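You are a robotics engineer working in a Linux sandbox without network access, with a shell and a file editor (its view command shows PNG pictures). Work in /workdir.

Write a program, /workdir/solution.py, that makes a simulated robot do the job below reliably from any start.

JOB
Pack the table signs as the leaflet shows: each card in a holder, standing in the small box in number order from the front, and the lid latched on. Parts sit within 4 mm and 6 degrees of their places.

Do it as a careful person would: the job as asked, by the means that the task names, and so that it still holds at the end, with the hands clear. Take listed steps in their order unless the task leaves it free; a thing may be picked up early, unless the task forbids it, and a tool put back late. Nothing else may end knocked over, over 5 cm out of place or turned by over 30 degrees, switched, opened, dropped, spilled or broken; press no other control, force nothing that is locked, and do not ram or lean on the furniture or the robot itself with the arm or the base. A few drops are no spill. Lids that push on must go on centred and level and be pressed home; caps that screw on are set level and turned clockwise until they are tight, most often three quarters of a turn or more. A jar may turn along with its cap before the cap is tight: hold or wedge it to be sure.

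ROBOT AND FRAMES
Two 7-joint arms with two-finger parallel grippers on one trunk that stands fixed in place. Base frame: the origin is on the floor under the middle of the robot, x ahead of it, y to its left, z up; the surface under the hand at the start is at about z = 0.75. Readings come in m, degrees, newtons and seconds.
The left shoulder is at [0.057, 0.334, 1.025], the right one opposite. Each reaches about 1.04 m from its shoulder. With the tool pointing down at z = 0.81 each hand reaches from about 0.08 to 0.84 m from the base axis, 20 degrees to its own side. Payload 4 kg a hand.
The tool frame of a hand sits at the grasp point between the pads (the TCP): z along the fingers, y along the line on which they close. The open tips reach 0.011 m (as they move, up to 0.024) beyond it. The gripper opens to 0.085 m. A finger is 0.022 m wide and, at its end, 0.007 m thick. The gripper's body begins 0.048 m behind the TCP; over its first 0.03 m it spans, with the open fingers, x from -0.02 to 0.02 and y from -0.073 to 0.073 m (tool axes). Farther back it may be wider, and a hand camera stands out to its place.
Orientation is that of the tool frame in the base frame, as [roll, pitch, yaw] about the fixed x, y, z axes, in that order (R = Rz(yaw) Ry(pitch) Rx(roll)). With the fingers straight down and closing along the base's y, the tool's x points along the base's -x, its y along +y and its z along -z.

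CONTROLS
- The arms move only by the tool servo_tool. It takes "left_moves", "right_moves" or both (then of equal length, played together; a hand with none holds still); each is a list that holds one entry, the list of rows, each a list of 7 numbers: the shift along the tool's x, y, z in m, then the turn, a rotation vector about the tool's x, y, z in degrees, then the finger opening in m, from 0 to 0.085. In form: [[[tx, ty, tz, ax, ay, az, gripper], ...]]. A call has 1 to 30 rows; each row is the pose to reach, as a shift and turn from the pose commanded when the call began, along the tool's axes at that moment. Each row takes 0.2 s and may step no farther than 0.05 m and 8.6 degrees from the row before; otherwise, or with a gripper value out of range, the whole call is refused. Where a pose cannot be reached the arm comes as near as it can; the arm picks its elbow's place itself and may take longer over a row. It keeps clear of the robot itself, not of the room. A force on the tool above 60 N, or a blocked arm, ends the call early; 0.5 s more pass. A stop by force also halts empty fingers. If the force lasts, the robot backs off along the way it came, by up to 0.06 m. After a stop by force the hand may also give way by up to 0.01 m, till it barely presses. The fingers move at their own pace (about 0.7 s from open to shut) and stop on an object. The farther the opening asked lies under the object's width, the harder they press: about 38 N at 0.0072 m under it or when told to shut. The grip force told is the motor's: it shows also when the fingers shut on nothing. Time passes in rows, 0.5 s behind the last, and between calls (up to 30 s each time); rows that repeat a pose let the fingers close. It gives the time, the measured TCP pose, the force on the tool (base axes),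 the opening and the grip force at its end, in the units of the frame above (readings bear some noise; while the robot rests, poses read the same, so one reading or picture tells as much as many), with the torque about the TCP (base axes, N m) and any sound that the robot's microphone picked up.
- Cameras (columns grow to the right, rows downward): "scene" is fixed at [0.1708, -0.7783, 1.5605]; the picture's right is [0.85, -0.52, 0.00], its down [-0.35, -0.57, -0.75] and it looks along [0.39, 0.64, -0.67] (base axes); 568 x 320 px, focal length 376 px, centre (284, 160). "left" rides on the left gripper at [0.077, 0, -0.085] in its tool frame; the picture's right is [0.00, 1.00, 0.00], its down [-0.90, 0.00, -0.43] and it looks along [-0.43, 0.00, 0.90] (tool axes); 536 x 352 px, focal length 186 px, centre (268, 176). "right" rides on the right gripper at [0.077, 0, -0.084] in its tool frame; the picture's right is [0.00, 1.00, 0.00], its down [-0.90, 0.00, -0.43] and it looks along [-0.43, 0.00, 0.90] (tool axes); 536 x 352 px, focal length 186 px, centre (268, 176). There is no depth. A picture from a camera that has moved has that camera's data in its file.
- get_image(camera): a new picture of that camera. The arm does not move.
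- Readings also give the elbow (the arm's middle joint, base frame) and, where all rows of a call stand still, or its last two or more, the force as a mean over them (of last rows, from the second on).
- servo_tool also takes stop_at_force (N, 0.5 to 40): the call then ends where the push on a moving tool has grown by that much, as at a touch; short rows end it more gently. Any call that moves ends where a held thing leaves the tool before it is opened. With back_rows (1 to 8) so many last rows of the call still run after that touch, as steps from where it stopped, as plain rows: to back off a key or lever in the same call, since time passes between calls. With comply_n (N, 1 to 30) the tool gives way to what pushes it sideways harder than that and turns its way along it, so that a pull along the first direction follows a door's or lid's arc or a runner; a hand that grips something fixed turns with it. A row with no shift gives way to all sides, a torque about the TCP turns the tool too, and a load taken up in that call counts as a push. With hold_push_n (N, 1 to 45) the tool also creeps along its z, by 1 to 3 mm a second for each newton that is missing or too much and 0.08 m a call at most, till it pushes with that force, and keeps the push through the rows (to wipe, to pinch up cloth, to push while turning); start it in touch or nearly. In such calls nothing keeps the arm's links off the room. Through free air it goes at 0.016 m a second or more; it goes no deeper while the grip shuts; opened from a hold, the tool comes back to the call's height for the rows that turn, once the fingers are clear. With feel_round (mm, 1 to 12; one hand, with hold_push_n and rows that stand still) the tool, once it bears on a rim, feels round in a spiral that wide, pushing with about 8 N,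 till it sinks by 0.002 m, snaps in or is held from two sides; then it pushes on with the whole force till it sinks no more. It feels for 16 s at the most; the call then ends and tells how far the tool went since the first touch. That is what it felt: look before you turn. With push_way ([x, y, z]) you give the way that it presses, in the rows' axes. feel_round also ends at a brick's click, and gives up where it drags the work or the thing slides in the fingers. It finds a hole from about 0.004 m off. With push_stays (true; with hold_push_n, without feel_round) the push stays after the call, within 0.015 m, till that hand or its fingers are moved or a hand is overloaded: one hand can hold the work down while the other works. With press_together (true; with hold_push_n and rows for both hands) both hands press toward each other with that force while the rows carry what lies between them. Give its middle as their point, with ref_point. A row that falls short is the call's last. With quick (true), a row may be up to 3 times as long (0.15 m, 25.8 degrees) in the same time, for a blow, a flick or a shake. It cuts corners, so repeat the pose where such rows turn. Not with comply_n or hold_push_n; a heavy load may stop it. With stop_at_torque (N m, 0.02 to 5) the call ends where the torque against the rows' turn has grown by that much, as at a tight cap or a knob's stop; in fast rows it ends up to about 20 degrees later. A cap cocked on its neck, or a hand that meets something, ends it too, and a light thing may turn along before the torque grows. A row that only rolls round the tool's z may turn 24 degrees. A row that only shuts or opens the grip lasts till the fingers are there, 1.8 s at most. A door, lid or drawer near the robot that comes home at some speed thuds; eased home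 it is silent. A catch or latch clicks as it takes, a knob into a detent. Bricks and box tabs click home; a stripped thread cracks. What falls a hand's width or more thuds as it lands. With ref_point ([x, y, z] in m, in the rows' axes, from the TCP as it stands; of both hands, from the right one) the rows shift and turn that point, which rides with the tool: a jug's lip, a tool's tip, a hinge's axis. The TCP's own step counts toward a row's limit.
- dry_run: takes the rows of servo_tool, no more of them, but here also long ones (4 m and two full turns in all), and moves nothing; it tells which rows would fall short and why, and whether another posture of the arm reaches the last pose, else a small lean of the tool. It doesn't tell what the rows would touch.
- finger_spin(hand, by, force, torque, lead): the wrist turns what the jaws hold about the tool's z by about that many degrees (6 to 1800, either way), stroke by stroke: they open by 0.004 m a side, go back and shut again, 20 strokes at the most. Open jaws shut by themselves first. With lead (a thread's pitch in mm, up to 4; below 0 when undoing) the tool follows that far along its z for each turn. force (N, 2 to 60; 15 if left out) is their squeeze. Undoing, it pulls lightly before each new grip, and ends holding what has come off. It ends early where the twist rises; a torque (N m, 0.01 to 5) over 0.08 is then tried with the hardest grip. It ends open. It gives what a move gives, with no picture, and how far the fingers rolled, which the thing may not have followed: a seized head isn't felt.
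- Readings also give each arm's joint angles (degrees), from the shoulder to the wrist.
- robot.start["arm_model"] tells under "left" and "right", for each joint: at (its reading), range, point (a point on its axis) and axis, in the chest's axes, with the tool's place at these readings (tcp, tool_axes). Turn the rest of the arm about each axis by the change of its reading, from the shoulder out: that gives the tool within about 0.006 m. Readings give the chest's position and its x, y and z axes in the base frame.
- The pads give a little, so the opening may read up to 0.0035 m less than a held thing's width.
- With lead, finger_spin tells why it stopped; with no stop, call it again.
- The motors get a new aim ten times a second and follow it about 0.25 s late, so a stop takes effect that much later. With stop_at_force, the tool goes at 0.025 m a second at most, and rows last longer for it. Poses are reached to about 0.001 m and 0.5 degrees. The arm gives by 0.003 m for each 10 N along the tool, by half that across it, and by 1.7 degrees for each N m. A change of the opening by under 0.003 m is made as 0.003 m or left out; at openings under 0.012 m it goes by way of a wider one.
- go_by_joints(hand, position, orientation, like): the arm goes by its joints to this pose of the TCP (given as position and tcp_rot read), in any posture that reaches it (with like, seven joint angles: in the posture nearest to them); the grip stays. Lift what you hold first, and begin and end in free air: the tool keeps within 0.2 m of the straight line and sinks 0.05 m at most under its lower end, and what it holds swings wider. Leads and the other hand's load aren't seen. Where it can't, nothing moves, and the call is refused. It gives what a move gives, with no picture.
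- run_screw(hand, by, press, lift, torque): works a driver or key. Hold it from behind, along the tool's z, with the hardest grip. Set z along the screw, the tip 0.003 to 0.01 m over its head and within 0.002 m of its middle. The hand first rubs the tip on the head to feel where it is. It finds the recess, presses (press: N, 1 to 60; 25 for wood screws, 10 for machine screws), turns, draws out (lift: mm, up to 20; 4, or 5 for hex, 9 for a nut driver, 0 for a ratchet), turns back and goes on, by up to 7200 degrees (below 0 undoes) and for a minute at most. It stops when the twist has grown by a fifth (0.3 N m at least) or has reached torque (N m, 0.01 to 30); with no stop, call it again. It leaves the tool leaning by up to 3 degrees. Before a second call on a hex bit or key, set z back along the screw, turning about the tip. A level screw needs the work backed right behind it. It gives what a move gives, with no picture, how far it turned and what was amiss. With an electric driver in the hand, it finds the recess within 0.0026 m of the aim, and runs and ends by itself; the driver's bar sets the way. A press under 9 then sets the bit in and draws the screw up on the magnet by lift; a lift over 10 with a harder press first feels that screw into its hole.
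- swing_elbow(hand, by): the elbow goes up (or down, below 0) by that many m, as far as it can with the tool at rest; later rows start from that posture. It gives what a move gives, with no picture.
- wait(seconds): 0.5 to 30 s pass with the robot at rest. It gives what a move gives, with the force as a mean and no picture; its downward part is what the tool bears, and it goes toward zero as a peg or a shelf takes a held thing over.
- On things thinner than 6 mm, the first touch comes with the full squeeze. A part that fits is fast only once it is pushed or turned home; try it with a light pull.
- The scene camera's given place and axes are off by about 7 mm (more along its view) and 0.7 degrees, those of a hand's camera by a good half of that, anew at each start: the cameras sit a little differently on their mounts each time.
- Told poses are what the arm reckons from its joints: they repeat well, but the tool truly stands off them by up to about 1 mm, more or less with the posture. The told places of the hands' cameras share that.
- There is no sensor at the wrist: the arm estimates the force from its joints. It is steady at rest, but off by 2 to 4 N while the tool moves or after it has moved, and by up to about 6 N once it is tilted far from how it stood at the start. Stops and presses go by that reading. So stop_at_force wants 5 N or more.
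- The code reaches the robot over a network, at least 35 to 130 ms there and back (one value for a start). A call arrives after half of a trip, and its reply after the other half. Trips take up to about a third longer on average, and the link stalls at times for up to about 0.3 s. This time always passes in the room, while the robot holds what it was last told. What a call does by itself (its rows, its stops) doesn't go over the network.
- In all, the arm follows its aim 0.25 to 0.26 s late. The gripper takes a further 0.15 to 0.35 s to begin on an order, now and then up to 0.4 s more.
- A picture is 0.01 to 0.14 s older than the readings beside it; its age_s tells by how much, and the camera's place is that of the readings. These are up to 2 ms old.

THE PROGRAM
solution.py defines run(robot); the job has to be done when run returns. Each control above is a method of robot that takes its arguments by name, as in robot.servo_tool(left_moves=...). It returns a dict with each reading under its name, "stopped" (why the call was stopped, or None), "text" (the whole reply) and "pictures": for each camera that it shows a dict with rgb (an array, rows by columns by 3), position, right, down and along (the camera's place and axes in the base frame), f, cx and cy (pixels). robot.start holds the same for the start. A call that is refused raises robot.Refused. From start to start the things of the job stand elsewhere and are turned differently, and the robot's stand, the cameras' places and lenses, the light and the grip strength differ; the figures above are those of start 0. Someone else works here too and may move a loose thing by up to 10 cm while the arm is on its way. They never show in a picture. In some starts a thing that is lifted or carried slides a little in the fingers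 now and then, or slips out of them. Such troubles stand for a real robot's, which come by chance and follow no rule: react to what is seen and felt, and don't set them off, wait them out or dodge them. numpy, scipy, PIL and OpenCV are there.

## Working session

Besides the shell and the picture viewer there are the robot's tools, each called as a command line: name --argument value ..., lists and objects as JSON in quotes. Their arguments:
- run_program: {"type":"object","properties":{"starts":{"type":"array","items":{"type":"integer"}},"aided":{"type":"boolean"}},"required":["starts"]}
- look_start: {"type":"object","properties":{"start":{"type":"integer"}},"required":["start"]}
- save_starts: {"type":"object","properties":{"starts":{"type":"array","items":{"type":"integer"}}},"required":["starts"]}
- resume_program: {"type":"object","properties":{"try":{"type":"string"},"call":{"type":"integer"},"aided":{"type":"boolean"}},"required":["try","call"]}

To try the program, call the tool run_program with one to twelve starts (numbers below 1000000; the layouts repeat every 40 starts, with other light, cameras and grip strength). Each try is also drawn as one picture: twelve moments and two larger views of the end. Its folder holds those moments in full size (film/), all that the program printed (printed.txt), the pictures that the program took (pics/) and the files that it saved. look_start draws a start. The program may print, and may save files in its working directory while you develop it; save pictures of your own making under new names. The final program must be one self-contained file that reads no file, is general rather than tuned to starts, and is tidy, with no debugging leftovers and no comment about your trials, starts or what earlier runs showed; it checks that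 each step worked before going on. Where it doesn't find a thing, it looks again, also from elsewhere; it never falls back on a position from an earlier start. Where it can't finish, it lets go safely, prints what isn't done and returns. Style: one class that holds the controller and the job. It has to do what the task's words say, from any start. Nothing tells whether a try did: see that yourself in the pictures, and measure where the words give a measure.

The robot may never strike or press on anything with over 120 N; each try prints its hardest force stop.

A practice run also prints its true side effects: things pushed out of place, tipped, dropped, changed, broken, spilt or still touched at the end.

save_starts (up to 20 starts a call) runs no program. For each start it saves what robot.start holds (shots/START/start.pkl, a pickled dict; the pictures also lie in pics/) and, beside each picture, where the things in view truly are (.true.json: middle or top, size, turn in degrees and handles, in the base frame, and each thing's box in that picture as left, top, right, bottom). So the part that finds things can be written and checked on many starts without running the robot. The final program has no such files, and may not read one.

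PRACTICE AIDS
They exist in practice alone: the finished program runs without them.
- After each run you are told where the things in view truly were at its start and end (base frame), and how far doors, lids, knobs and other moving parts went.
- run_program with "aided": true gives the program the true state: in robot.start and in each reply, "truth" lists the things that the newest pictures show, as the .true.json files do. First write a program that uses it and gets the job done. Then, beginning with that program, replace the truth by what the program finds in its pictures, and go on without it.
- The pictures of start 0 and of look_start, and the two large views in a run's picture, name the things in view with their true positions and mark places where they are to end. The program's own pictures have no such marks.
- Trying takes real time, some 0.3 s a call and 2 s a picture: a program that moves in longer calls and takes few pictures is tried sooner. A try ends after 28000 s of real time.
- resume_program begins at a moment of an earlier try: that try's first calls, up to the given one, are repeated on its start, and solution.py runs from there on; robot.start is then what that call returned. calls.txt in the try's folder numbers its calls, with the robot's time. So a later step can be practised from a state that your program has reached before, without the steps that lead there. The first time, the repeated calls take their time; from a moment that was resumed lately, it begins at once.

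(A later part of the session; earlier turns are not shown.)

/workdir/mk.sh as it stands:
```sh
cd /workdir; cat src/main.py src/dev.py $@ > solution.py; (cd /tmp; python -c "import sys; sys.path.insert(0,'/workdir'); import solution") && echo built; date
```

```bash
cd /workdir; sed -n 330,700p src/main.py
```

```text
        bred = a + (b - c) * random.random((250, 1)) + random.normal(size=a.shape) * 0.15 * 0.7 ** k
        steps = np.r_[kept, np.clip(bred, -1, 1)]
    pose = pose @ nudges(steps[:1] * spread)[0]
    return pose, match(views, model, pose, kind)


def sift(views, model, middle, steps, kind, count):
    """Of very many steps from middle, the few distinct poses that fit best."""
    mixed = random.permutation(model)
    for probes, keep in ((20, 25000), (60, 3000), (len(model), 3000)):
        parts = np.array_split(steps, len(steps) // 20000 + 1)
        marks = np.concatenate([score(views, mixed[:probes], middle @ nudges(part), kind, 1.6) for part in parts])
        steps = steps[np.argsort(-marks)[:keep]]
    poses = []
    while len(steps) and len(poses) < count:
        poses.append(middle @ nudges(steps[:1])[0])
        steps = steps[norm((steps - steps[0])[:, :3], axis=1) > 20]
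    return poses


def search(views, model, middle, span, turns, kind="pale", count=3):
    """Fits from all over a level rectangle (half sizes span), turned by up to turns degrees."""
    grid = np.meshgrid(np.arange(-span[0], span[0], 6), np.arange(-span[1], span[1], 6), np.arange(-turns, turns, 5))
    x, y, yaw = (axis.ravel() for axis in grid)
    poses = sift(views, model, middle, np.c_[x, y, np.zeros((len(x), 3)), yaw], kind, count)
    return [refine(views, model, pose, (9, 9, 0, 0, 0, 6), kind, samples=500) for pose in poses]


def search_askew(views, model, middle, span, turns, heading=0, kind="pale"):
    """Fits of a thing that is turned about all three axes, with its middle and its lowest point within span."""
    points = model[:, 0, :3]
    corners = points[ConvexHull(points, qhull_options="QJ").vertices]
    steps = np.empty((1000000, 6), np.float32)
    for part in np.split(steps, 50):
        spread = random.uniform(-1, 1, part.shape) * np.r_[span, turns]
        rotation = Rotation.from_euler("xyz", spread[:, 3:] + (0, 0, heading), degrees=True)
        part[:, :2] = spread[:, :2] - rotation.apply(corners.mean(0))[:, :2]
        part[:, 2] = spread[:, 2] - (rotation.as_matrix()[:, 2] @ corners.T).min(1)
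        part[:, 3:] = rotation.as_rotvec(degrees=True)
    poses = sift(views, model, middle, steps, kind, 6)
    poses = [refine(views, model, pose, (25, 7, 7, 12, 6, 6), kind)[0] for pose in poses]
    return [refine(views, model, pose, (8, 4, 8, 6, 5, 3), kind, rounds=20) for pose in poses]


def locate(views, model, guess, least, name, kind="pale", fine=(3, 3, 4, 0, 0, 1.5)):
    """The pose of a thing that should stand about at guess."""
    rough, _ = refine(views, model, guess, (25, 25, 0, 0, 0, 8), kind, samples=4000)
    pose, quality = refine(views, model, rough, fine, kind)
    require(quality > least, f"the {name} is not where it was seen")
    return pose


def calibrate(rgb):
    """Where a hand's camera truly sits in the tool frame, from its picture of the open fingers."""
    nominal = shift(76.8, 0, -84.6) @ turn("xyz", (-25.5, 0, 90))
    views = [view_of(rgb, nominal, np.ones(rgb.shape[:2], np.float32))]
    rough, _ = refine(views, FINGERS, np.eye(4), (13, 13, 13, 0, 0, 0), samples=20000, rounds=4)
    fingers, _ = refine(views, FINGERS, rough, (2, 2, 2, 1.2, 1.2, 1.2), rounds=18, prior=0.01)
    return inv(fingers) @ nominal


def latch_angle(view, box, hand):
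    """How far the black latch on that hand's side stands open, by its silhouette."""
    bright = view.rgb.max(2)
    dark = cv2.resize(np.clip(2.2 - 4 * bright / np.percentile(bright, 75), -1, 1), None, fx=3, fy=3)
    hinge = box @ turn("z", 90 - 90 * SIDE[hand]) @ shift(0, 107.5, 74)

    def darkness(angle):
        return dark[outline(inv(hinge @ turn("x", -angle)) @ view.camera, LATCH_CORNERS, dark.shape, 3) > 0].sum()

    return max(range(-6, 168, 2), key=darkness)


def require(condition, trouble):
    if not condition:
        raise RuntimeError(trouble)


class Packer:
    """The controller and the job. A step that goes wrong raises RuntimeError and is tried again after a new look."""

    def __init__(self, robot):
        self.robot = robot
        self.state = dict(robot.start)
        self.mount = {hand: calibrate(robot.start["pictures"][hand]["rgb"]) for hand in SIDE}
        self.aim = {hand: self.pose(hand) for hand in SIDE}
        self.opening = dict.fromkeys(SIDE, OPEN)
        self.held = {}  # for a hand that holds something, that thing's pose in the tool frame
        self.origin = {}  # and where that thing was taken
        self.cramped = set()  # the hands whose arm fell short in its present posture
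        self.clicks = 0  # heard since the lid was put on
        self.pressed = False  # whether both latches have since then clicked or borne a hard push
        self.attempt = 0  # at the present step
        self.headroom = 0  # extra height while something that has fallen may stick up
        self.viewpoints = cycle(VIEWPOINTS)
        self.overview = []
        self.inspection = {}  # views into the box since the hands last moved
        self.box = None
        self.covered = False  # whether the lid is known to sit on the box
        self.edge = None  # the table's front edge, x pointing onto the table
        self.holders = []
        self.cards = {}  # the cards that stand in the rack
        self.slots = {}  # the holders that stand in their bays, in the box's frame
        self.leaning = []  # signs that have tipped in their bays: colour, and how far the top is off
        self.latches = {}  # how far the latch on each hand's side stands open
        self.lid = None  # where the lid lay on the table

    # Readings and motion

    def note(self, reply):
        self.state.update(reply)
        self.clicks += reply["text"].count("click")
        return reply

    def pose(self, hand):
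        return shift(*np.multiply(self.state[hand + "_position"], 1000)) @ turn("xyz", self.state[hand + "_tcp_rot"])

    def gap(self, hand):
        return self.state[hand + "_finger_gap"] * 1000

    def force(self, hand):
        return np.array(self.state[hand + "_force"])

    def look(self, hand):
        """A picture taken with the hand at rest."""
        for _ in range(3):
            before = self.pose(hand)
            rgb = self.note(self.robot.get_image(camera=hand))["pictures"][hand]["rgb"]
            if norm(offset(self.pose(hand), before) * (1, 1, 1, 3, 3, 3)) < 0.8:
                break
        clear = finger_mask(self.mount[hand], self.gap(hand), rgb.shape[:2])
        return view_of(rgb, self.pose(hand) @ self.mount[hand], clear)

    def path(self, hand, poses, step):
        """Poses, one for each row, that lead from the hand's aim through the given ones."""
        rows = [self.aim[hand]]
        for pose in poses:
            start, end = attitude(rows[-1]), attitude(pose)
            count = int(max(norm((end - start)[:3]) / step, norm((end - start)[3:]) / 6)) + 1
            for count in range(count, 4 * count + 4):
                leg = [within_reach(hand, from_attitude(values)) for values in np.linspace(start, end, count + 1)[1:]]
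                if max(map(apart, rows[-1:] + leg, leg)) < 48:
                    break
            rows += leg
        return rows[1:]

    def play(self, paths, pressing=False, **options):
        """Runs hands through paths of equal length; False if a touch that was to be expected ended them."""
        for row in range(0, max(map(len, paths.values())), 30):
            moves = {}
            for hand, poses in paths.items():
                steps = np.array([offset(pose, self.aim[hand]) for pose in poses[row:row + 30]])
                rows = np.c_[steps[:, :3] / 1000, steps[:, 3:], np.full(len(steps), self.opening[hand] / 1000)]
                moves[hand + "_moves"] = [rows.tolist()]
            self.inspection = {}
            stopped = self.note(self.robot.servo_tool(**moves, **options))["stopped"]
            for hand, poses in paths.items():
                self.settle(hand, poses[row:row + 30][-1], stopped, pressing)
            for hand in list(self.held):
                if self.gap(hand) < 0.6:
                    del self.held[hand]
                    self.opening[hand], self.headroom = 14, 45
                    raise RuntimeError(f"the {hand} hand lost what it held")
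            if stopped:
                require(pressing or "stop_at_force" in options, stopped)
                return False
        return True

    def settle(self, hand, goal, stopped, pressing):
        """Keeps track of the pose commanded, from which the next call's rows count."""
        if not (stopped or pressing) and apart(self.pose(hand), goal) > 3:
            self.note(self.robot.wait(seconds=0.5))
        miss = offset(self.pose(hand), goal)
        pressing = pressing or norm(self.force(hand)) > 10
        share = 1.0 if stopped else 0.0 if pressing else 1.0 if norm(miss[:3]) > 3 else 0.3
        self.aim[hand] = goal @ nudges([miss * share])[0]
        if not (stopped or pressing) and norm(miss[:3]) > 20:
            self.cramped.add(hand)
            raise RuntimeError(f"the {hand} arm fell short")

    def move(self, hand, *poses, step=40, **options):
        return self.play({hand: self.path(hand, poses, step)}, **options)

    def fingers(self, hand, opening):
        self.opening[hand] = opening
        self.play({hand: [self.aim[hand]]}, pressing=True)

    def rise(self, hand, height, **options):
        if self.aim[hand][2, 3] < height - 10:
            self.move(hand, shift(z=height - self.aim[hand][2, 3]) @ self.aim[hand], step=30, **options)

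    def travel(self, hand, pose, opening=OPEN):
        """Goes up, across and down to pose, or as near to it as the hand reaches."""
        height = CLEAR + self.headroom + 20 * (hand in self.held)
        self.rise(hand, height - 15, pressing=hand in self.cramped)
        swing, lift, *_, wrist, _ = self.state[hand + "_joint angles"]
        if hand in self.cramped or abs(swing) > 110 or lift < -3 or wrist < -45:
            self.home(hand)
        if hand not in self.held:
            self.opening[hand] = opening
        self.move(hand, *(shift(z=max(0, height - end[2, 3])) @ end for end in (self.aim[hand], pose)), pose)

    def home(self, hand):
        """Brings the arm into its working posture, in short hops of the joints."""
        self.rise(hand, 1040, pressing=True)
        for joints in np.linspace(self.state[hand + "_joint angles"], POSTURE, 5)[1:]:
            pose = reckon(self.robot.start["arm_model"][hand], joints)
            angles = Rotation.from_matrix(pose[:3, :3]).as_euler("xyz", degrees=True)
            with suppress(self.robot.Refused):
                self.note(self.robot.go_by_joints(hand=hand, position=(pose[:3, 3] / 1000).tolist(),
                                                  orientation=angles.tolist(), like=joints.tolist()))
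        self.aim[hand] = self.pose(hand)
        self.cramped.discard(hand)

    def park(self, hand):
        pose = shift(440, 490 * SIDE[hand], 1010) @ tool(-30 * SIDE[hand], 10)
        if apart(self.aim[hand], pose) > 5:
            self.travel(hand, pose)

    def grasp(self, hand, thing, width, slack=0):
        """Shuts the fingers on a thing of this width that stands at this pose; one that is cocked reads wider."""
        self.fingers(hand, 0)
        if not 0.9 * width - 0.6 < self.gap(hand) < 1.1 * width + 0.6 + slack:
            self.fingers(hand, width + 12)
            self.move(hand, self.aim[hand] @ shift(z=-40), step=15)
            raise RuntimeError(f"the {hand} hand did not get a proper grip")
        self.origin[hand] = thing
        self.held[hand] = inv(self.pose(hand)) @ thing
        self.held[hand][1, 3] *= abs(self.held[hand][1, 1]) < 0.5  # the fingers centre what they hold upright

    def carried(self, hand):
        return self.pose(hand) @ self.held[hand]

    def release(self, hand, opening, back):
        del self.held[hand]
        self.fingers(hand, opening)
        self.move(hand, self.aim[hand] @ shift(z=-back), step=15)

    def approach(self, hand, *poses, step=12):
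        """Goes on gently; on a touch it backs off and the step has failed."""
        start = self.aim[hand]
        if not self.move(hand, *poses, step=step, stop_at_force=10):
            self.move(hand, start, step=15)
            raise RuntimeError(f"something is in the way of the {hand} hand")

    def carry(self, hand, *poses, step=30, **options):
        """Moves the held thing through these poses."""
        return self.move(hand, *(pose @ inv(self.held[hand]) for pose in poses), step=step, **options)

    def set_down(self, hand, place, lowest=-10):
        """Lowers the held thing till it touches; tells how far over its place it then should be."""
        self.carry(hand, shift(z=lowest) @ place, step=5, stop_at_force=6)
        return (self.carried(hand) - place)[2, 3]

    def put_back(self, hand):
        """Lowers the held thing where it was taken, till it touches, and leaves it there."""
        place = self.origin[hand]
        self.park(OTHER[hand])
        self.travel(hand, shift(z=40) @ place @ inv(self.held[hand]))
        self.set_down(hand, shift(z=TABLE - place[2, 3]) @ place)
        self.release(hand, self.gap(hand) + 12, 40)

    def seat(self, hand, place, lowest=-10):
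        """Sets the held thing into a snug place, feeling round if it lands on an edge; True if it went in."""
        height = self.set_down(hand, place, lowest)
        if not 7 < height < 19:
            return height <= 7
        self.move(hand, shift(z=4) @ self.aim[hand])
        self.play({hand: [self.aim[hand]] * 3}, pressing=True, hold_push_n=8, feel_round=6,
                  push_way=(-self.aim[hand][2, :3]).tolist())
        self.aim[hand] = self.pose(hand)
        return (self.carried(hand) - place)[2, 3] < height - 6

    # Looking

    def survey(self):
        """Looks over the whole table with both hands, from other places each time, and finds the things."""
        hands = sorted(SIDE, key=lambda hand: SIDE[hand] * self.aim[hand][1, 3])
        views = []
        for (x, y, z, heading, lean), hand in product(next(self.viewpoints), hands):
            self.travel(hand, shift(x, y * SIDE[hand], z) @ tool(heading * SIDE[hand], lean))
            views.append(self.look(hand))
        box, quality = best(search(views, BOX, shift(620, -150, TABLE), (250, 280), 45))
        if quality < 0.35:
            box, quality = best(search(views, SHUT_BOX, shift(620, -150, TABLE), (250, 280), 45) + [(box, quality)])
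        if quality > 0.3:
            self.box = box
        require(self.box is not None, "the box is not to be seen")
        self.edge, quality = refine(views, EDGE, shift(450, 0, TABLE), (170, 0, 0, 0, 0, 3), "bright", samples=4000)
        require(quality > 0.4, "the table's edge is not to be seen")
        for colour in BAYS:
            card, quality = best(search(views, CARD_TOP, shift(620, 260, TABLE + 6), (270, 220), 50, colour))
            if quality > (0.27 if self.overview else 0.15):  # at first all cards are in the rack
                self.cards[colour] = card
        self.overview = views
        self.holders = []
        if self.missing():
            self.find_holders()

    def missing(self):
        """How many holders are not accounted for."""
        return max(0, len(BAYS) - len(self.slots) - len(self.held) - len(self.holders))

    def unexplained(self, views):
        """The views without the edges of the box and of the holders that are known."""
        views = [without(view, np.r_[BOX, RIBS], [self.box]) for view in views]
        return [without(view, np.r_[HOLDER, HOLDER_SIDE], self.holders + self.seated()) for view in views]

    def add_holders(self, views, candidates):
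        """Takes note of the best candidates (model, pose, least quality), one after the other."""
        def has_room(holder):
            gaps = [inv(other) @ holder @ (0, 0, 31, 1) for other in self.holders + self.seated()]
            return all(abs(x) > 130 or np.hypot(y, z - 31) > 22 for x, y, z, _ in gaps)

        while self.missing():
            rest = self.unexplained(views)
            margins = [(match(rest, model, pose) - least, pose) for model, pose, least in candidates if has_room(pose)]
            margin, holder = max(margins, key=first, default=(0, None))
            if margin <= 0:
                break
            self.holders.append(holder)

    def find_holders(self):
        """Finds the holders that stand on the table, then those in the bays, and last any that have fallen."""
        fits = search(self.overview, HOLDER_OUTLINE, shift(700, 50, TABLE), (350, 400), 90, count=24)
        standing = [pose for pose, _ in fits if apart(pose, self.box) > 115]
        self.add_holders(self.overview, [(HOLDER_OUTLINE, pose, 0.42) for pose in standing])
        self.headroom = 45 * bool(self.missing())
        if self.missing() and not self.held:
            self.check_bays()
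        if self.missing() and not self.held:
            views = self.overview + self.inspect("right")
            self.add_holders(views, [(HOLDER_OUTLINE, pose, 0.32) for pose in standing] + self.fallen_holders(views))
        self.headroom = 45 * bool(self.missing() or any(map(self.leans, self.holders)))

    def fallen_holders(self, views):
        views, side = self.unexplained(views), placed(HOLDER_SIDE, TOPPLED)
        leaning, lying = [], search(views, side, self.lane(), (250, 250), 180)
        for middle, span in ((self.box @ shift(z=14), (80, 60, 11)), (self.lane() @ shift(z=5), (130, 130, 6))):
            leaning += search_askew(views, HOLDER_OUTLINE, middle, span, (55, 70, 35), 90)
            lying += search_askew(views, side, middle, span, (45, 75, 180))
        return ([(HOLDER_OUTLINE, pose, 0.36) for pose, _ in leaning]
                + [(HOLDER_SIDE, pose @ TOPPLED, 0.46) for pose, _ in lying])

    def leans(self, holder):
        """Whether a holder rests on something other than the table."""
        return (holder @ (0, 0, 31, 1))[2] > TABLE + 35 or apart(holder, self.box) < 115

    def find_box(self, views):
        self.box = locate(views, BOX, level(self.box, TABLE), 0.42, "box")

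    def inspect(self, hand):
        """Two views into the box from above."""
        if (hand, self.headroom) not in self.inspection:
            self.park(OTHER[hand])
            rear, front = (self.box @ shift(x, y * SIDE[hand], 155 + self.headroom) @ tool(-90 * SIDE[hand], 22)
                           for x, y in ((35, 15), (-35, 35)))
            self.travel(hand, rear)
            views = [self.look(hand)]
            self.move(hand, front)
            views.append(self.look(hand))
            self.inspection[hand, self.headroom] = views
        return self.inspection[hand, self.headroom]

    def seated(self):
        return [self.box @ slot for slot in self.slots.values()]

    def obstacles(self):
        blocks = list(product(self.cards.values(), ((71, 3, 70), (72, 18, 16))))
        for side in (self.box, self.box @ turn("z", 180)):
            blocks += [(side @ shift(97, 0), (7, 98, 95)), (side @ shift(0, 91), (104, 7, 95)),
```

```bash
cd /workdir; sed -n 700,1050p src/main.py
```

```text
            blocks += [(side @ shift(97, 0), (7, 98, 95)), (side @ shift(0, 91), (104, 7, 95)),
                       (side @ shift(0, 115), (45, 17, 80))]
        for holder in self.holders + self.seated():
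            blocks += [(holder @ shift(z=31), (74, 5, 31)), (holder @ shift(z=2), (74, 18, 3))]
        return blocks

    def lane(self):
        """The middle of the free strip of table between the box and the rack."""
        left = min([card[1, 3] - 35 for card in self.cards.values()] + [self.box[1, 3] + 350])
        return shift(self.edge[0, 3] + 160, (self.box[1, 3] + 130 + left) / 2, TABLE)

    def free_spot(self, hand, grip, retake=True):
        """A place in the lane, if there is one, for a holder that is held so; the right hand may have to retake it."""
        by_foot, squarely = abs(grip[2, 1]) > 0.5, abs(grip[1, 2]) > 0.97
        stance = TIPPED if squarely else TOPPLED if by_foot else np.eye(4)
        blocks, lane, spots = self.obstacles(), self.lane(), []
        for x, y, end in product(range(-105, 151, 15), range(-45, 46, 15), (-90, 90)):
            spot = lane @ shift(x, y) @ turn("z", yaw_of(self.box) + end) @ stance
            if strain(hand, spot @ grip) < np.inf and reaches(hand, shift(z=40) @ spot @ grip):
                room = min(clearance(HOLDER_BALLS, blocks, spot), clearance(gripper_balls(16), blocks, spot @ grip))
                far = retake * max(0, norm(stretch("right", level(spot, TABLE) @ tool(90, 20))) - 660)
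                twist = abs(attitude(spot @ grip)[5] - attitude(self.aim[hand])[5])
                if room > 0:
                    spots.append((20 * max(0, 20 - room) + 2 * far + 2 * twist + apart(spot, lane), spot))
        return min(spots, key=first, default=(0, None))[1]

    def plan_rescue(self, thing, grips, width):
        """Ways (hand, grip, tool) to take a thing that lies askew, best first; the tool rolls where room is short."""
        blocks, balls, plans = self.obstacles(), gripper_balls(width + 14), []
        for hand, (cost, grip), roll in product(SIDE, grips, range(-30, 31, 10)):
            around = thing @ grip @ shift(z=14) @ turn("x", roll) @ shift(z=-14)
            way = [around @ shift(z=-back) for back in range(0, 61, 10)] + [shift(z=110) @ around]
            cost += strain(hand, around) + abs(roll)
            if cost < np.inf and reaches(hand, *way):
                room = min(clearance(balls, blocks, *way), clearance(gripper_balls(width), blocks, around))
                if room > -8:
                    plans.append((cost + 6 * max(0, 6 - room), hand, grip, around))
        return [plan[1:] for plan in sorted(plans, key=first)]

    def rescue(self, thing, plan, width, model=None, aside=0):
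        hand, grip, around = plan
        self.park(OTHER[hand])
        self.travel(hand, around @ shift(z=-70))
        if model is not None:
            _, quality = refine([self.look(hand)], model, thing, (4, 4, 3, 2, 2, 2))
            require(quality > 0.25, "what has fallen is not where it was seen")
        self.fingers(hand, width + 14)
        self.approach(hand, around @ shift(z=-45), around)
        self.grasp(hand, around @ inv(grip), width, slack=abs(offset(around, thing @ grip)[3]) / 6)
        self.move(hand, *(shift(0, aside, z) @ self.aim[hand] for z in (20, 110)), step=15)

    # Holders

    def bay(self, colour):
        return self.box @ shift(BAYS[colour], 0, 4) @ turn("z", 90)

    def bay_entry(self, colour):
        """How a holder is held in its bay: in the outer bays it leans inward, so the hand clears the rim."""
        lean = -10 * np.sign(BAYS[colour]) * (abs(BAYS[colour]) > 41)
        return self.bay(colour) @ shift(z=18 * np.sin(np.radians(abs(lean)))) @ turn("x", lean)

    def reaches_bay(self, hand, colour, grip):
        entry = self.bay_entry(colour) @ grip
        return hand == "right" and grip[2, 2] < -0.9 and reaches(hand, entry, shift(z=100) @ entry)

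    @staticmethod
    def holder_way(holder, grip, roll):
        """The tool round a holder's top, and the holder tipped by roll on its foot's edge to meet that tool."""
        top, edge = shift(z=62), shift(y=-18 * np.sign(roll))
        around = holder @ top @ turn("x", roll) @ shift(y=-roll / 5) @ inv(top) @ grip
        return around, holder @ edge @ turn("x", roll) @ inv(edge)

    def plan_holder(self, holder, colour):
        """The hand, the holder's frame for it, the grip and the roll that take a holder with least ado."""
        blocks, plans = self.obstacles(), []
        for hand, roll, lean, along in product(SIDE, range(0, 37, 6), (0, 9, 18, 25), (0, -25, 25)):
            outward = holder[:2, 3] - (60, 330 * SIDE[hand])
            heading = np.degrees(np.arctan2(outward[1], outward[0])) - 25 * SIDE[hand]
            thing = facing(holder, np.clip(heading, -60, 60))
            roll *= np.sign(thing[:2, 1] @ outward)
            grip = pinch(41, lean, along)
            around, tipped = self.holder_way(thing, grip, roll)
            if reaches(hand, around, shift(z=15) @ tipped @ grip):
                room = clearance(gripper_balls(36), blocks, around, tipped @ grip)
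                cost = abs(roll) + 0.1 * lean + 0.25 * abs(along) + max(0, 12 - room)
                if room > 3:
                    plans.append((cost + 20 * (not self.reaches_bay(hand, colour, grip)), hand, thing, grip, roll))
        return plans and min(plans, key=first)[1:]

    def take_holder(self, colour):
        """Takes the handiest holder: first one that leans on something, last one that lies flat."""
        holders = sorted(self.holders, key=lambda holder: (
            not self.leans(holder), holder[2, 2] < 0.5, apart(holder, self.lane())))
        for holder in holders:
            self.holders = [other for other in holders if other is not holder]
            plan = holder[2, 2] > 0.999 and self.plan_holder(holder, colour)
            if plan:
                return self.lift_holder(*plan)
            grips, width, model = self.holder_grips(holder)
            for plan in self.plan_rescue(holder, grips, width):
                if self.free_spot(*plan[:2]) is not None:
                    aside = np.clip((self.lane() - holder)[1, 3], -35, 35) * (apart(holder, self.box) > 140)
                    self.rescue(holder, plan, width, model, aside)
                    return self.put_aside(plan[0])
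        raise RuntimeError("no holder is to be seen that a hand can get at")

    @staticmethod
    def holder_grips(holder):
        """Grips with their costs, the width and the model: by the top if it leans, by the foot if it is on its side."""
        top, foot = [], []
        for end, lean, along in product((0, 180), range(0, 46, 15), range(-60, 61, 15)):
            cost, end = lean + abs(along) / 10, turn("z", end)
            top += [(cost, end @ pinch(43, lean, along)), (cost + 10, end @ pinch(50, lean, along))]
            foot += [(cost, shift(0, 7, 2.5) @ turn("x", -90) @ end @ pinch(lean / 6, lean, along))]
        return (foot, 5, HOLDER_SIDE) if holder[2, 1] > holder[2, 2] else (top, 7.2, HOLDER_OUTLINE)

    def lift_holder(self, hand, guess, grip, roll):
        self.park(OTHER[hand])
        self.travel(hand, self.holder_way(guess, grip, roll)[0] @ shift(z=-70))
        holder = locate([self.look(hand)], HOLDER, guess, 0.4, "holder", fine=(3, 3, 0, 0, 0, 1.5))
        require(apart(holder, guess) < 12, "the holder has been moved")
        around, tipped = self.holder_way(holder, grip, roll)
        self.fingers(hand, 30 + abs(roll) / 4)
        self.approach(hand, around @ shift(z=-35), around)
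        again, quality = refine([self.look(hand)], HOLDER, holder, (25, 6, 0, 0, 0, 3))
        require(quality > 0.4 and apart(again, holder) < 4, "the holder has been moved")
        if roll:
            self.move(hand, tipped @ grip, step=6)
        self.grasp(hand, tipped, 7.2)
        self.carry(hand, shift(z=15) @ tipped)
        self.glide(hand)

    def glide(self, hand):
        """Carries the held holder just over the table, away from its edge and toward a free spot."""
        held, blocks = self.held[hand], self.obstacles()
        place = self.free_spot(hand, inv(held), retake=hand == "left")

        def free(pose):
            return min(clearance(HOLDER_BALLS, blocks, pose @ held), clearance(gripper_balls(8), blocks, pose)) > 4

        way = place is not None and list(takewhile(free, self.path(hand, [shift(z=18) @ place @ inv(held)], 15)))
        if way:
            self.move(hand, way[-1], step=30)

    def put_aside(self, hand):
        """Stands the held holder on the table, from where it can be taken anew."""
        place = self.free_spot(hand, inv(self.held[hand]))
        require(place is not None, "there is no room to put the holder down")
        if apart(self.carried(hand), place) > 40:
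            self.travel(hand, shift(z=30) @ place @ inv(self.held[hand]))
        require(self.set_down(hand, place) < 28, "something lies where the holder was to stand")
        self.move(hand, shift(z=2) @ self.aim[hand])
        self.release(hand, self.gap(hand) + 8, 40)

    def enter_bay(self, hand, colour):
        """Lowers the held holder into its bay; False if this grip won't do for that."""
        grip = inv(self.held[hand])
        if not self.reaches_bay(hand, colour, grip):
            return False
        self.travel(hand, shift(z=120) @ self.bay_entry(colour) @ grip)
        view = self.look(hand)
        self.find_box([view])
        _, in_place = refine([view], HOLDER, self.carried(hand), (1.5, 0.5, 1.5, 0, 1, 0))
        if in_place < 0.33 or not self.reaches_bay(hand, colour, grip):
            return False
        entry = self.bay_entry(colour)
        self.carry(hand, shift(z=115) @ entry)
        return self.seat(hand, entry)

    def fill_bay(self, colour):
        if not self.held and self.missing():
            self.survey()
        if not self.held:
            self.take_holder(colour)
        for hand in list(self.held):
            self.park(OTHER[hand])
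            if self.enter_bay(hand, colour):
                self.release(hand, 16, 25)
            else:
                self.put_aside(hand)

    def check_bays(self):
        views = self.inspect("right")
        self.find_box(views)
        for colour in BAYS:
            holder, quality = refine(views, HOLDER, self.bay(colour), (4, 4, 0, 0, 0, 2.5))
            if quality > 0.27:
                along = offset(holder, self.bay(colour))[0]
                self.slots[colour] = inv(self.box) @ holder @ shift(-along if abs(along) > 2.8 else 0)

    def bay_filled(self, colour):
        self.check_bays()
        return colour in self.slots

    # Cards

    def mouth(self, hand, colour, grip, height):
        """A card with its foot this high over its holder's mouth; at the end of the reach it leans to the robot."""
        mouth = facing(self.box @ self.slots[colour], yaw_of(self.box) - 90 * SIDE[hand]) @ shift(z=62)
        cards = [mouth @ turn("x", -lean) @ shift(z=height) for lean in np.linspace(0, 4 * (hand == "right"), 9)]
        return next((card for card in cards if reaches(hand, card @ grip)), cards[-1])

    def reaches_mouth(self, hand, colour, grip):
        high = (grip @ (0, 0, TIP, 1))[2] > 38
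        return high and reaches(hand, *(self.mouth(hand, colour, grip, height) @ grip for height in (-35, 50)))

    def showing(self, hand):
        """Where a hand shows its card, and the pose from which the other hand looks at the card's face."""
        card = shift(np.clip(self.box[0, 3], 540, 640), self.box[1, 3] + 215, 865) @ turn("z", -15 * SIDE[hand])
        return card, card @ shift(0, -135 * SIDE[hand], 50) @ tool(90 * SIDE[hand], 58)

    def see_flat(self, hand, colour, guess):
        self.travel(hand, shift(*guess[:2, 3], 900) @ tool(-45 * SIDE[hand], 20))
        views = [self.look(hand)]
        fits = search(views, CARD_FLAT, shift(*guess[:2, 3], TABLE), (110, 110), 180, colour, count=12)
        flat, quality = best(refine(views, CARD_FLAT, fit, (3, 60, 0, 0, 0, 2), colour) for fit, _ in fits)
        require(quality > 0.5, f"the {colour} card is not where it was seen")
        return flat

    def rub(self, hand, opening, poses):
        """Presses the fingertips on a flat card and takes it along."""
        self.park(OTHER[hand])
        self.travel(hand, shift(z=35) @ poses[0], opening)
        self.move(hand, shift(z=-10) @ poses[0], step=5, stop_at_force=6)
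        require(self.aim[hand][2, 3] - poses[0][2, 3] < 8, f"something is in the way of the {hand} hand")
        press = {"pressing": True, "hold_push_n": 10, "push_way": (-self.aim[hand][2, :3]).tolist()}
        self.play({hand: [self.aim[hand]] * 3}, **press)
        self.aim[hand] = self.pose(hand)
        rise = self.aim[hand][2, 3] - poses[0][2, 3]
        self.move(hand, *(shift(z=rise) @ pose for pose in poses[1:]), step=15, **press)
        self.aim[hand] = self.pose(hand)
        self.move(hand, shift(z=25) @ self.aim[hand], step=15)

    def plan_stroke(self, start, end, leans):
        """The hand, and its poses with the shut fingertips at start and at end."""
        blocks, plans = self.obstacles(), []
        for hand, heading, lean in product(SIDE, (-90, -45, 0), leans):
            tips = shift(z=lean / 6) @ tool(heading * SIDE[hand], lean) @ shift(z=-TIP)
            ends = [shift(*place[:3, 3]) @ tips for place in (start, end)]
            if reaches(hand, *ends):
                plans.append((max(0, 15 - clearance(gripper_balls(0), blocks, *ends)) + 0.1 * lean, hand, ends))
        require(plans, "no hand can get at the fallen card")
        return min(plans, key=first)[1:]

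    def drag_card(self, start, end):
        hand, ends = self.plan_stroke(level(start, TABLE + 2), level(end, TABLE + 2), (0, 20, 35))
        self.rub(hand, 0, ends)
        return hand

    def rake(self, card):
        """Draws a card by its far edge off the thing that it lies on, toward the lane."""
        way = (self.lane() - card @ shift(z=35))[:2, 3]
        way /= norm(way)
        rim = [card @ shift(x, 0, z) for x, z in ((0, 0), (0, 70), (-70, 35), (70, 35))]
        behind = shift(*-19 * way, -8) @ max(rim, key=lambda point: point[2, 3] - way @ point[:2, 3])
        behind[2, 3] = max(behind[2, 3], TABLE + 18)
        hand, (start, _) = self.plan_stroke(behind, shift(*60 * way) @ behind, (0,))
        self.park(OTHER[hand])
        self.travel(hand, shift(z=35) @ start, opening=0)
        self.move(hand, start, step=5, stop_at_force=5)
        self.move(hand, shift(*70 * way) @ self.aim[hand], step=5, stop_at_force=10)
        self.move(hand, shift(*-5 * way, 25) @ self.aim[hand], step=15)

    def turn_card(self, flat, twist):
        """A flat card turns with two fingertips only while it slides, so they go round in small circles."""
        hand = min(SIDE, key=lambda hand: abs(norm(stretch(hand, flat @ tool())) - 500))
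        press = facing(flat, -20 * SIDE[hand] - twist / 2) @ shift(z=12.5) @ tool()
        laps = np.ceil(abs(twist) / 22)
        self.rub(hand, OPEN, [shift(18 * np.cos(2 * np.pi * laps * share) - 18, 18 * np.sin(2 * np.pi * laps * share))
                              @ press @ turn("z", -twist * share) for share in np.linspace(0, 1, int(8 * laps) + 1)])
        return hand

    @staticmethod
    def edge_grip(card):
        """The tool round the near end of a flat card's header, rolled up so that the hand clears the table."""
        return card @ shift(-48, 0, 59) @ turn("x", -30 * card[2, 1]) @ pinch(-10, 0)

    def plan_edge(self, flat):
        """The hand, and where a flat card has to lie for it with one end over the table's edge."""
        blocks, plans = self.obstacles() + [(self.edge @ shift(300, 0, -50), (300, 900, 50))], []
        for hand, y, skew in product(SIDE, range(-90, 91, 15), range(-15, 16, 5)):
            goal = self.edge @ shift(15, self.lane()[1, 3] + y) @ turn("z", skew - 90 * SIDE[hand])
            around = self.edge_grip(facing(goal @ LYING, 0))
            if reaches(hand, around, around @ shift(z=-45)):
                room = clearance(gripper_balls(34), blocks, around, around @ shift(z=-45))
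                twist = abs(offset(goal, flat)[5])
                plans.append((30 * max(0, 10 - room) + 0.3 * abs(y) + abs(skew) + 0.5 * twist, hand, goal))
        require(plans, "no hand can get at the table's edge")
        return min(plans, key=first)[1:]

    def take_flat_card(self, colour, flat):
        """Slides a fallen card part way over the table's edge and takes it there by its faces."""
        taker, goal = self.plan_edge(flat)
        hand = "left" if flat[1, 3] > 0 else "right"
        self.park(OTHER[hand])
        for _ in range(10):
            flat = self.see_flat(hand, colour, flat)
            twist = offset(goal, flat)[5]
            if abs(twist) > 12 and apart(flat, self.lane()) > 35:
                hand, flat = self.drag_card(flat, self.lane()), self.lane()
            elif abs(twist) > 12:
                hand = self.turn_card(flat, np.clip(1.15 * twist, -66, 66))
            elif apart(flat, goal) > 15 or abs(flat[0, 3] - goal[0, 3]) > 4:
                hand, flat = self.drag_card(shift(35) @ flat, shift(35) @ goal), goal
            else:
                break
        else:
            raise RuntimeError(f"the {colour} card does not get to the table's edge")
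        self.park(OTHER[taker])
        around = self.edge_grip(facing(goal @ LYING, 0))
        around[1, 3] = self.edge_grip(facing(flat @ LYING, 0))[1, 3]
        self.travel(taker, around @ shift(z=-45), opening=34)
        self.approach(taker, around)
        self.fingers(taker, 0)
        self.move(taker, shift(z=50) @ around, step=10)
        self.grasp(taker, self.pose(taker) @ inv(pinch(48, 0, -48)), 1.6)
        self.move(taker, shift(20, 0, 110) @ around, shift(110, 0, 200) @ around, step=25)
        self.home(taker)

    def find_card(self, colour):
        """The best fit of a card that has fallen on or against something, at the rack or at the box."""
        views, fits = self.overview + self.inspect("right"), []
        for middle, span, turns in ((self.lane() @ shift(0, 90, 11), (140, 210, 11), (180, 15, 45)),
                                    (self.box @ shift(z=50), (90, 110, 46), (180, 15, 90)),
                                    (self.box @ shift(z=25), (70, 70, 22), (180, 60, 90))):
            fits += search_askew(views, CARD_FACE, middle, span, turns, kind=colour)
        return refine(views, CARD_FACE, best(fits)[0], (25, 2, 2, 3, 3, 3), colour, samples=8000, rounds=20)

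    def lay_down(self, hand):
        """Stands the held card in the lane so that it leans away from the table's edge, and lets it fall flat."""
        pose = self.lane() @ shift(-40) @ turn("y", 20) @ tool(-90 * SIDE[hand], 25)
        corners = pose @ self.held[hand] @ np.array(list(product((-70, 70), (0,), (0, 70), (1,)))).T
        pose = shift(*(pose[:2, 3] - corners[:2].mean(1)), TABLE - corners[2].min()) @ pose
        self.rise(hand, 1010)
        self.move(hand, shift(z=1010 - pose[2, 3]) @ pose, shift(z=30) @ pose)
        self.move(hand, shift(z=-40) @ self.aim[hand], step=5, stop_at_force=6)
        self.release(hand, 14, 40)

    def take_askew_card(self, colour, card):
        """Pinches a card by a raised edge; one that lies low and flat is drawn down onto the table."""
        crowded = card[2, 2] < 0.94 and self.attempt % 2  # its top may rest against another card's
        grips = [(cost + crowded * grip[0] + flip / 6,
                  shift(z=35) @ turn("xz", (flip, end)) @ shift(z=-35) @ pinch(*grip))
                 for flip, end, (cost, *grip) in product((0, 180), (0, 180), CARD_GRIPS)]
        plans = (abs(card[2, 1]) < 0.8 or card[2, 3] > TABLE + 60) and self.plan_rescue(card, grips, 1.6)
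        if not plans:
            return self.rake(card)
        hand, grip, _ = plans[0]
        self.rescue(card, plans[0], 1.6)
        self.held[hand] = self.held[hand] @ turn("z", 180 * (grip[0, 0] < 0))
        if grip[2, 2] > -0.4:
```

```bash
cd /workdir; sed -n 1050,1382p src/main.py
```

```text
        if grip[2, 2] > -0.4:
            self.lay_down(hand)

    def take_card(self, colour):
        flat, quality = best(search(self.overview, CARD_FLAT, shift(620, 100, TABLE), (330, 400), 180, colour))
        if quality > 0.45:
            self.cards.pop(colour, None)
            return self.take_flat_card(colour, flat)
        guess = self.cards.get(colour)
        if self.attempt:
            card, quality = self.find_card(colour)
            if quality > 0.28 and (guess is None or quality > match(self.overview, CARD_FACE, guess, colour) + 0.2):
                self.cards.pop(colour, None)
                return self.take_askew_card(colour, card)
        require(guess is not None, f"the {colour} card is not to be seen")
        self.park("right")
        direct = [pinch(47, lean, -0.75 * lean) for lean in (10, 20, 30, 40)]
        grips = [grip for grip in direct if self.reaches_mouth("left", colour, grip)]
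        grips += [pinch(47, lean, lean - 70) for lean in (40, 30, 20, 10)]  # these leave room for the other hand
        grip = next((grip for grip in grips if reaches("left", guess @ grip, guess @ grip @ shift(z=-40))), None)
        require(grip is not None, f"the {colour} card is out of reach")
        self.travel("left", guess @ grip @ shift(z=-70))
        card = locate([self.look("left")], CARD_TOP, guess, 0.25, colour + " card", colour, (3, 3, 0, 0, 0, 1.5))
        require(apart(card, guess) < 22, f"the {colour} card has been moved")
        self.fingers("left", 14)
        self.move("left", card @ grip @ shift(z=-45))
        again, quality = refine([self.look("left")], CARD_TOP, card, (25, 6, 0, 0, 0, 3), colour)
        require(quality > 0.25 and apart(again, card) < 5, f"the {colour} card has been moved")
        self.approach("left", card @ grip)
        self.grasp("left", card, 1.6)
        del self.cards[colour]
        self.carry("left", card @ shift(z=25), card @ shift(z=110), step=20)

    def measure_card(self, hand, colour):
        """The other hand looks at how the card sits in the fingers."""
        card, witness = self.showing(hand)
        self.travel(hand, card @ inv(self.held[hand]))
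        self.travel(OTHER[hand], self.carried(hand) @ inv(card) @ witness)
        views, guess, pads = [self.look(OTHER[hand])], self.carried(hand), self.pose(hand) @ shift(z=14)
        card = inv(pads) @ guess
        slid, _ = refine(views, placed(CARD_FACE, card), pads, (18, 0, 18, 0, 45, 0), colour, samples=15000)
        seen, quality = refine(views, CARD_FACE, slid @ card, (4, 4, 4, 0, 3, 0), colour)
        require(quality > 0.45, f"the {colour} card is not to be seen in the hand")
        self.held[hand] = self.held[hand] @ nudges([offset(seen, guess) * (1, 0, 1, 0, 1, 0)])[0]

    def hand_over(self, giver):
        taker = OTHER[giver]
        self.park(taker)
        card = shift(np.clip(self.box[0, 3] - 40, 520, 640), self.box[1, 3] + 215, 865) @ turn("z", -90 * SIDE[giver])
        self.carry(giver, card)
        grip = card @ turn("z", 180) @ pinch(50, 44, -42)
        self.travel(taker, grip @ shift(z=-60), opening=20)
        self.approach(taker, grip)
        self.grasp(taker, self.carried(giver) @ turn("z", 180), 1.6)
        self.origin[taker] = self.origin[giver]
        self.release(giver, 20, 32)
        self.park(giver)

    def insert_card(self, colour):
        if not self.held:
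            self.take_card(colour)
        if not self.held:
            return
        for _ in range(3):
            hand = next(iter(self.held))
            self.measure_card(hand, colour)
            if self.reaches_mouth(hand, colour, inv(self.held[hand])):
                break
            self.hand_over(hand)
        else:
            raise RuntimeError(f"no hand reaches the holder for the {colour} card")
        self.park(OTHER[hand])
        over = partial(self.mouth, hand, colour, inv(self.held[hand]))
        self.carry(hand, shift(*self.box[:2, 1] * 180) @ over(50), over(50))
        self.find_box([self.look(hand)])
        self.carry(hand, over(44), over(14), step=15)
        self.find_box([self.look(hand)])
        self.carry(hand, over(10), over(-36), step=4, stop_at_force=6)
        if offset(self.carried(hand), over(0))[2] < -25:
            self.release(hand, 14, 50)
        else:
            print(f"The {colour} card met the edge of its holder.")
            self.carry(hand, over(50), step=15)

    def card_seated(self, colour):
        views = self.inspect(min(SIDE, key=lambda hand: apart(self.aim[hand], self.box)))
        self.find_box(views)
        seat = self.box @ self.slots[colour] @ shift(z=4)
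        card, quality = refine(views, CARD_TOP, seat, (6, 4, 20, 0, 8, 2), colour)
        return quality > 0.35 and offset(card, seat)[2] < 6

    # Lid and latches

    def beside(self, hand, y, z, lean=50):
        """The shut fingers on their side of the box, pointing in and down, with their tips' upper edge at y and z."""
        return self.box @ shift(0, y * SIDE[hand], z) @ tool(-90 * SIDE[hand], lean) @ shift(-11, 0, -TIP)

    @staticmethod
    def under_latch(angle, radius):
        """Where fingertips (y, z) carry a latch that stands open by angle."""
        angle = np.radians(angle + 8.3)
        return 102.1 + radius * np.sin(angle), 69.5 + radius * np.cos(angle)

    def see_latch(self, hand):
        self.travel(hand, self.beside(hand, 185, 115), opening=0)
        view = self.look(hand)
        box = locate([view], SHUT_BOX if self.covered else BOX, self.box, 0.3, "box", fine=(3, 3, 0, 0, 0, 1.5))
        require(apart(box, self.box) < 10, "the box has been moved")
        self.latches[hand] = latch_angle(view, self.box, hand)
        return self.latches[hand]

    def latch_raised(self, hand):
        self.find_box(self.inspect(hand))
        return 36 < self.see_latch(hand) < 100

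    def set_latch(self, hand):
        """Brings a latch to where it is clear of the lid and can be pushed shut."""
        return self.raise_latch(hand) if self.latches[hand] >= 100 else self.open_latch(hand)

    def open_latch(self, hand):
        """Pulls a latch of the open box out by its hook, while the other hand braces the far wall from within."""
        for each, y, z in ((OTHER[hand], 59, 97), (hand, 65, 109)):
            self.travel(each, self.beside(each, y - 4, 135, 30), opening=0)
            self.approach(each, self.beside(each, y - 4, z + 4, 30), self.beside(each, y, z, 30), step=5)
        self.move(hand, self.beside(hand, 104, 109, 30), step=2, pressing=True)
        self.play({each: [shift(z=z) @ self.aim[each] for z in range(5, 61, 5)] for each in SIDE}, pressing=True)

    def raise_latch(self, hand):
        """Swings a hanging latch up on the fingertips."""
        start = self.beside(hand, *self.under_latch(158, 28))
        self.move(hand, shift(z=-12) @ start @ shift(z=-45), shift(z=-12) @ start, step=12, stop_at_force=12)
        require(apart(self.aim[hand], start) < 22, f"something is in the way of the {hand} hand")
        arc = [self.beside(hand, *self.under_latch(angle, np.interp(angle, (110, 145), (29.5, 28))))
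               for angle in range(158, 70, -4)]
        free = shift(z=-4) @ arc[-1] @ shift(z=-12)
        self.play({hand: [shift(z=-8) @ start, shift(z=-4) @ start, *arc, free]}, pressing=True)
        self.move(hand, self.beside(hand, 185, 115), step=12)

    def lid_seat(self):
        return self.box @ SEAT

    def find_lid(self):
        """The lid, flat on the table or else askew on or against the box."""
        fits = search(self.overview, LID, shift(600, -380, TABLE), (250, 300), 90)
        places = [((0, 0, 70), (110, 120, 30), (25, 25, 90))]
        places += [((x, y), (90, 90, 3), (45, 45, 90)) for x, y in ((0, -170), (170, 0), (0, 170))]
        for middle, span, turns in takewhile(lambda _: best(fits)[1] < 0.6, places):
            fits += search_askew(self.overview + self.inspect("right"), LID, self.box @ shift(*middle), span, turns)
        lid, quality = best(fits)
        require(quality > 0.4, "the lid is not to be seen")
        return lid

    def off_box(self, lid):
        """A lid beside the box, drawn as far out as it takes to clear the latches."""
        away = (lid - self.box)[:2, 3]
        return shift(*away * (290 / norm(away) - 1)) @ lid if 150 < norm(away) < 290 else lid

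    def take_lid(self):
        guess = facing(self.find_lid(), 30)
        over = shift(z=45) @ self.lid_seat()
        lean = next((lean for lean in (0, 8, 16) if reaches("right", over @ pinch(11, lean))), 24)
        grip = pinch(11 + lean / 6, lean)
        self.travel("right", guess @ shift(z=110) @ grip)
        lid = locate([self.look("right")], LID, guess, 0.5, "lid")
        require(apart(lid, guess) < 15, "the lid has been moved")
        self.fingers("right", 40)
        self.approach("right", lid @ shift(z=45) @ grip, lid @ grip, step=15)
        self.grasp("right", lid, 15.6)
        self.origin["right"] = self.lid = self.off_box(lid if self.lid is None else self.lid)
        aside = lid if self.covered else self.off_box(shift(-30, -25) @ lid)
        self.covered = False
        self.carry("right", shift(z=12) @ lid, shift(z=25) @ aside, shift(z=135) @ aside, step=20)
        self.carry("right", shift(*aside[:2, 3], TABLE + 135) @ turn("z", yaw_of(self.lid_seat())))

    def put_lid_on(self):
        views = [] if self.held else self.inspect("right")
        self.park("left")
        if not self.held:
            self.take_lid()
        self.carry("right", shift(z=45) @ self.lid_seat())
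        view, guess, box = self.look("right"), self.carried("right"), self.box
        self.find_box([view])
        if apart(box, self.box) < 3:
            self.find_box(views + [view])
        lid, quality = refine([view], LID, guess, (12, 2, 12, 0, 8, 1), samples=4000)
        require(quality > 0.45, "the lid is not to be seen in the hand")
        slid = offset(lid, guess) * (1, 0, 1, 0, 1, 0)
        self.held["right"] = self.held["right"] @ nudges([slid * (np.abs(slid) > (5, 0, 2, 0, 2, 0))])[0]
        place = LID_TRIM @ self.lid_seat()
        self.carry("right", shift(z=35) @ place)
        self.carry("right", shift(z=20) @ place, step=10)
        self.seat("right", place, lowest=3)  # it slips home by itself; pressing it would jolt the light box
        self.release("right", 40, 45)
        self.clicks, self.pressed = 0, False

    def lid_seated(self):
        """A lid that lies level at the height of its seat is in it, and so shows where the box stands."""
        views = self.inspect("right")
        rough, _ = refine(views, LID, level(self.lid_seat(), TABLE + 83), (25, 25, 0, 0, 0, 8), samples=4000)
        lid, quality = refine(views, LID, rough, (6, 6, 16, 6, 6, 2), samples=5000)
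        self.covered = (min(quality, match(views, HANDLE, lid)) > 0.44
                        and abs(lid[2, 3] - TABLE - 82) < 5 and lid[2, 2] > np.cos(np.radians(3)))
        if self.covered:
            self.box = level(lid @ inv(SEAT), TABLE)
            self.find_leaning(views)
        return self.covered

    def find_leaning(self, views):
        """A jolt can tip a sign onto a rib; the cards' headers show that even through the lid."""
        self.leaning = []
        for colour in BAYS:
            seat = self.bay(colour) @ shift(z=4)
            card, quality = refine(views, CARD_TOP, seat, (3, 22, 3, 0, 0, 2), colour)
            if quality > 0.06 and abs(offset(card, seat)[1]) > 9:
                self.leaning.append((colour, offset(card, seat)[1]))

    def box_open(self):
        return self.lid is None or self.find_lid()[2, 3] < TABLE + 4

    def take_lid_off(self):
        if not self.held:
            self.take_lid()
        self.put_back("right")

    def signs_upright(self):
        if self.lid is not None:
            self.find_box(self.inspect("right"))
            self.find_leaning(self.inspect("right"))
        return not self.leaning

    def right_sign(self):
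        """Draws a leaning sign upright by the top of its card."""
        colour, off = self.leaning[self.attempt % len(self.leaning)]
        top = self.bay(colour) @ shift(z=63)
        leaning = top @ shift(y=off) @ inv(self.bay(colour)) @ self.bay_entry(colour) @ pinch(0, 0)
        self.travel("right", shift(z=45) @ leaning, opening=16)
        self.approach("right", leaning, top @ shift(y=0.1 * off) @ pinch(0, 0), step=4)
        self.fingers("right", 0)
        self.fingers("right", 16)

    def latches_shut(self):
        """A latch that only rests on its catch looks much like a shut one, so the pictures alone do not do."""
        require(self.lid_seated(), "the lid does not sit on the box")
        return max(self.see_latch(hand) for hand in ("right", "left")) < 26 and self.pressed

    def shut_latches(self):
        """Swings both latches over the lid in one stroke and presses them home; the hands balance each other."""
        def both(points):
            return self.play({hand: [self.beside(hand, *point) for point in points] for hand in SIDE}, pressing=True)

        for hand in SIDE:
            if self.latches[hand] >= 100:
                self.raise_latch(hand)
        rest = {hand: self.force(hand) for hand in SIDE}
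        under = [(170, 90), (155, 72), (140, 60), (130, 54), (130, 54)]
        swing = [self.under_latch(angle, 29.5) for angle in range(105, 40, -10)] + [(121, 89), (116, 92.5)]
        strokes = [under + swing + [(y, 94) for y in range(113, 102, -2)]]
        strokes += [[(y + 2, 94), (y, 94)] for y in range(99, 66, -4)]
        for stroke in strokes:
            through = both(stroke)
            self.pressed = self.clicks >= 2 or min(norm(self.force(hand) - rest[hand]) for hand in SIDE) > 47
            if self.pressed or not through:
                break
        self.play({hand: [shift(*self.box[:2, 1] * SIDE[hand] * back) @ self.aim[hand] for back in range(4, 49, 4)]
                   for hand in SIDE}, pressing=True)

    # The job

    def persist(self, done, act, *what, attempts=ATTEMPTS):
        """Acts until the check passes; a new attempt begins with a new look over the table."""
        lost = not self.overview
        for self.attempt in range(attempts):
            try:
                if lost:
                    self.survey()
                if self.held or not done(*what):
                    act(*what)
                    lost = not self.held
                    if self.held or not done(*what):
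                        continue
                self.headroom = 0
                return True
            except (RuntimeError, self.robot.Refused) as trouble:
                print(f"Trouble: {trouble}.")
                lost = True
        return False

    def undone(self, steps):
        """Takes the steps in their order, up to the first that fails, and tells what is missing then."""
        return next((missing for missing, *step in steps if not self.persist(*step)), None)

    def filling(self):
        for colour in ("blue", "red", "yellow", "green"):
            yield f"the holder for the {colour} card is not in its bay", self.bay_filled, self.fill_bay, colour
        for colour in BAYS:
            yield f"the {colour} card is not in its holder", self.card_seated, self.insert_card, colour

    def preparing(self):
        yield "the lid lies askew", self.box_open, self.take_lid_off
        yield "a sign leans in its bay", self.signs_upright, self.right_sign
        for hand in SIDE:
            yield f"the {hand} latch is not raised", self.latch_raised, self.set_latch, hand

    def close(self):
        """Shuts the box, afresh if the lid comes off or a sign tips before latching; tells what is missing."""
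        def ready():
            return self.covered and (not self.leaning or min(self.latches.values()) < 36)

        for _ in range(ATTEMPTS):
            if not ready():
                missing = self.undone(self.preparing())
                if missing:
                    return missing
                self.persist(self.lid_seated, self.put_lid_on, attempts=1)
            if ready() and self.persist(self.latches_shut, self.shut_latches, attempts=2):
                return "a sign leans in its bay" if self.leaning else None
            self.overview = []
        return "the lid is not latched on"

    def run(self):
        for hand in SIDE:
            self.home(hand)
        missing = self.undone(self.filling()) or self.close()
        print(f"Not done: {missing}, nor what comes after that." if missing else "The signs are packed and latched in.")
        for finish, hand in [(self.put_back, hand) for hand in self.held] + [(self.park, hand) for hand in SIDE]:
            try:
                finish(hand)
            except (RuntimeError, self.robot.Refused) as trouble:
                print(f"Trouble: {trouble}.")


def run(robot):
    Packer(robot).run()
```

```bash
cd /workdir; cp src/main.py src/main_v3h.py; sh mk.sh; python -c "import ast;ast.parse(open('solution.py').read())"; wc -l solution.py
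```

```text
built
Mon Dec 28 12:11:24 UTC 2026
1491 solution.py
```

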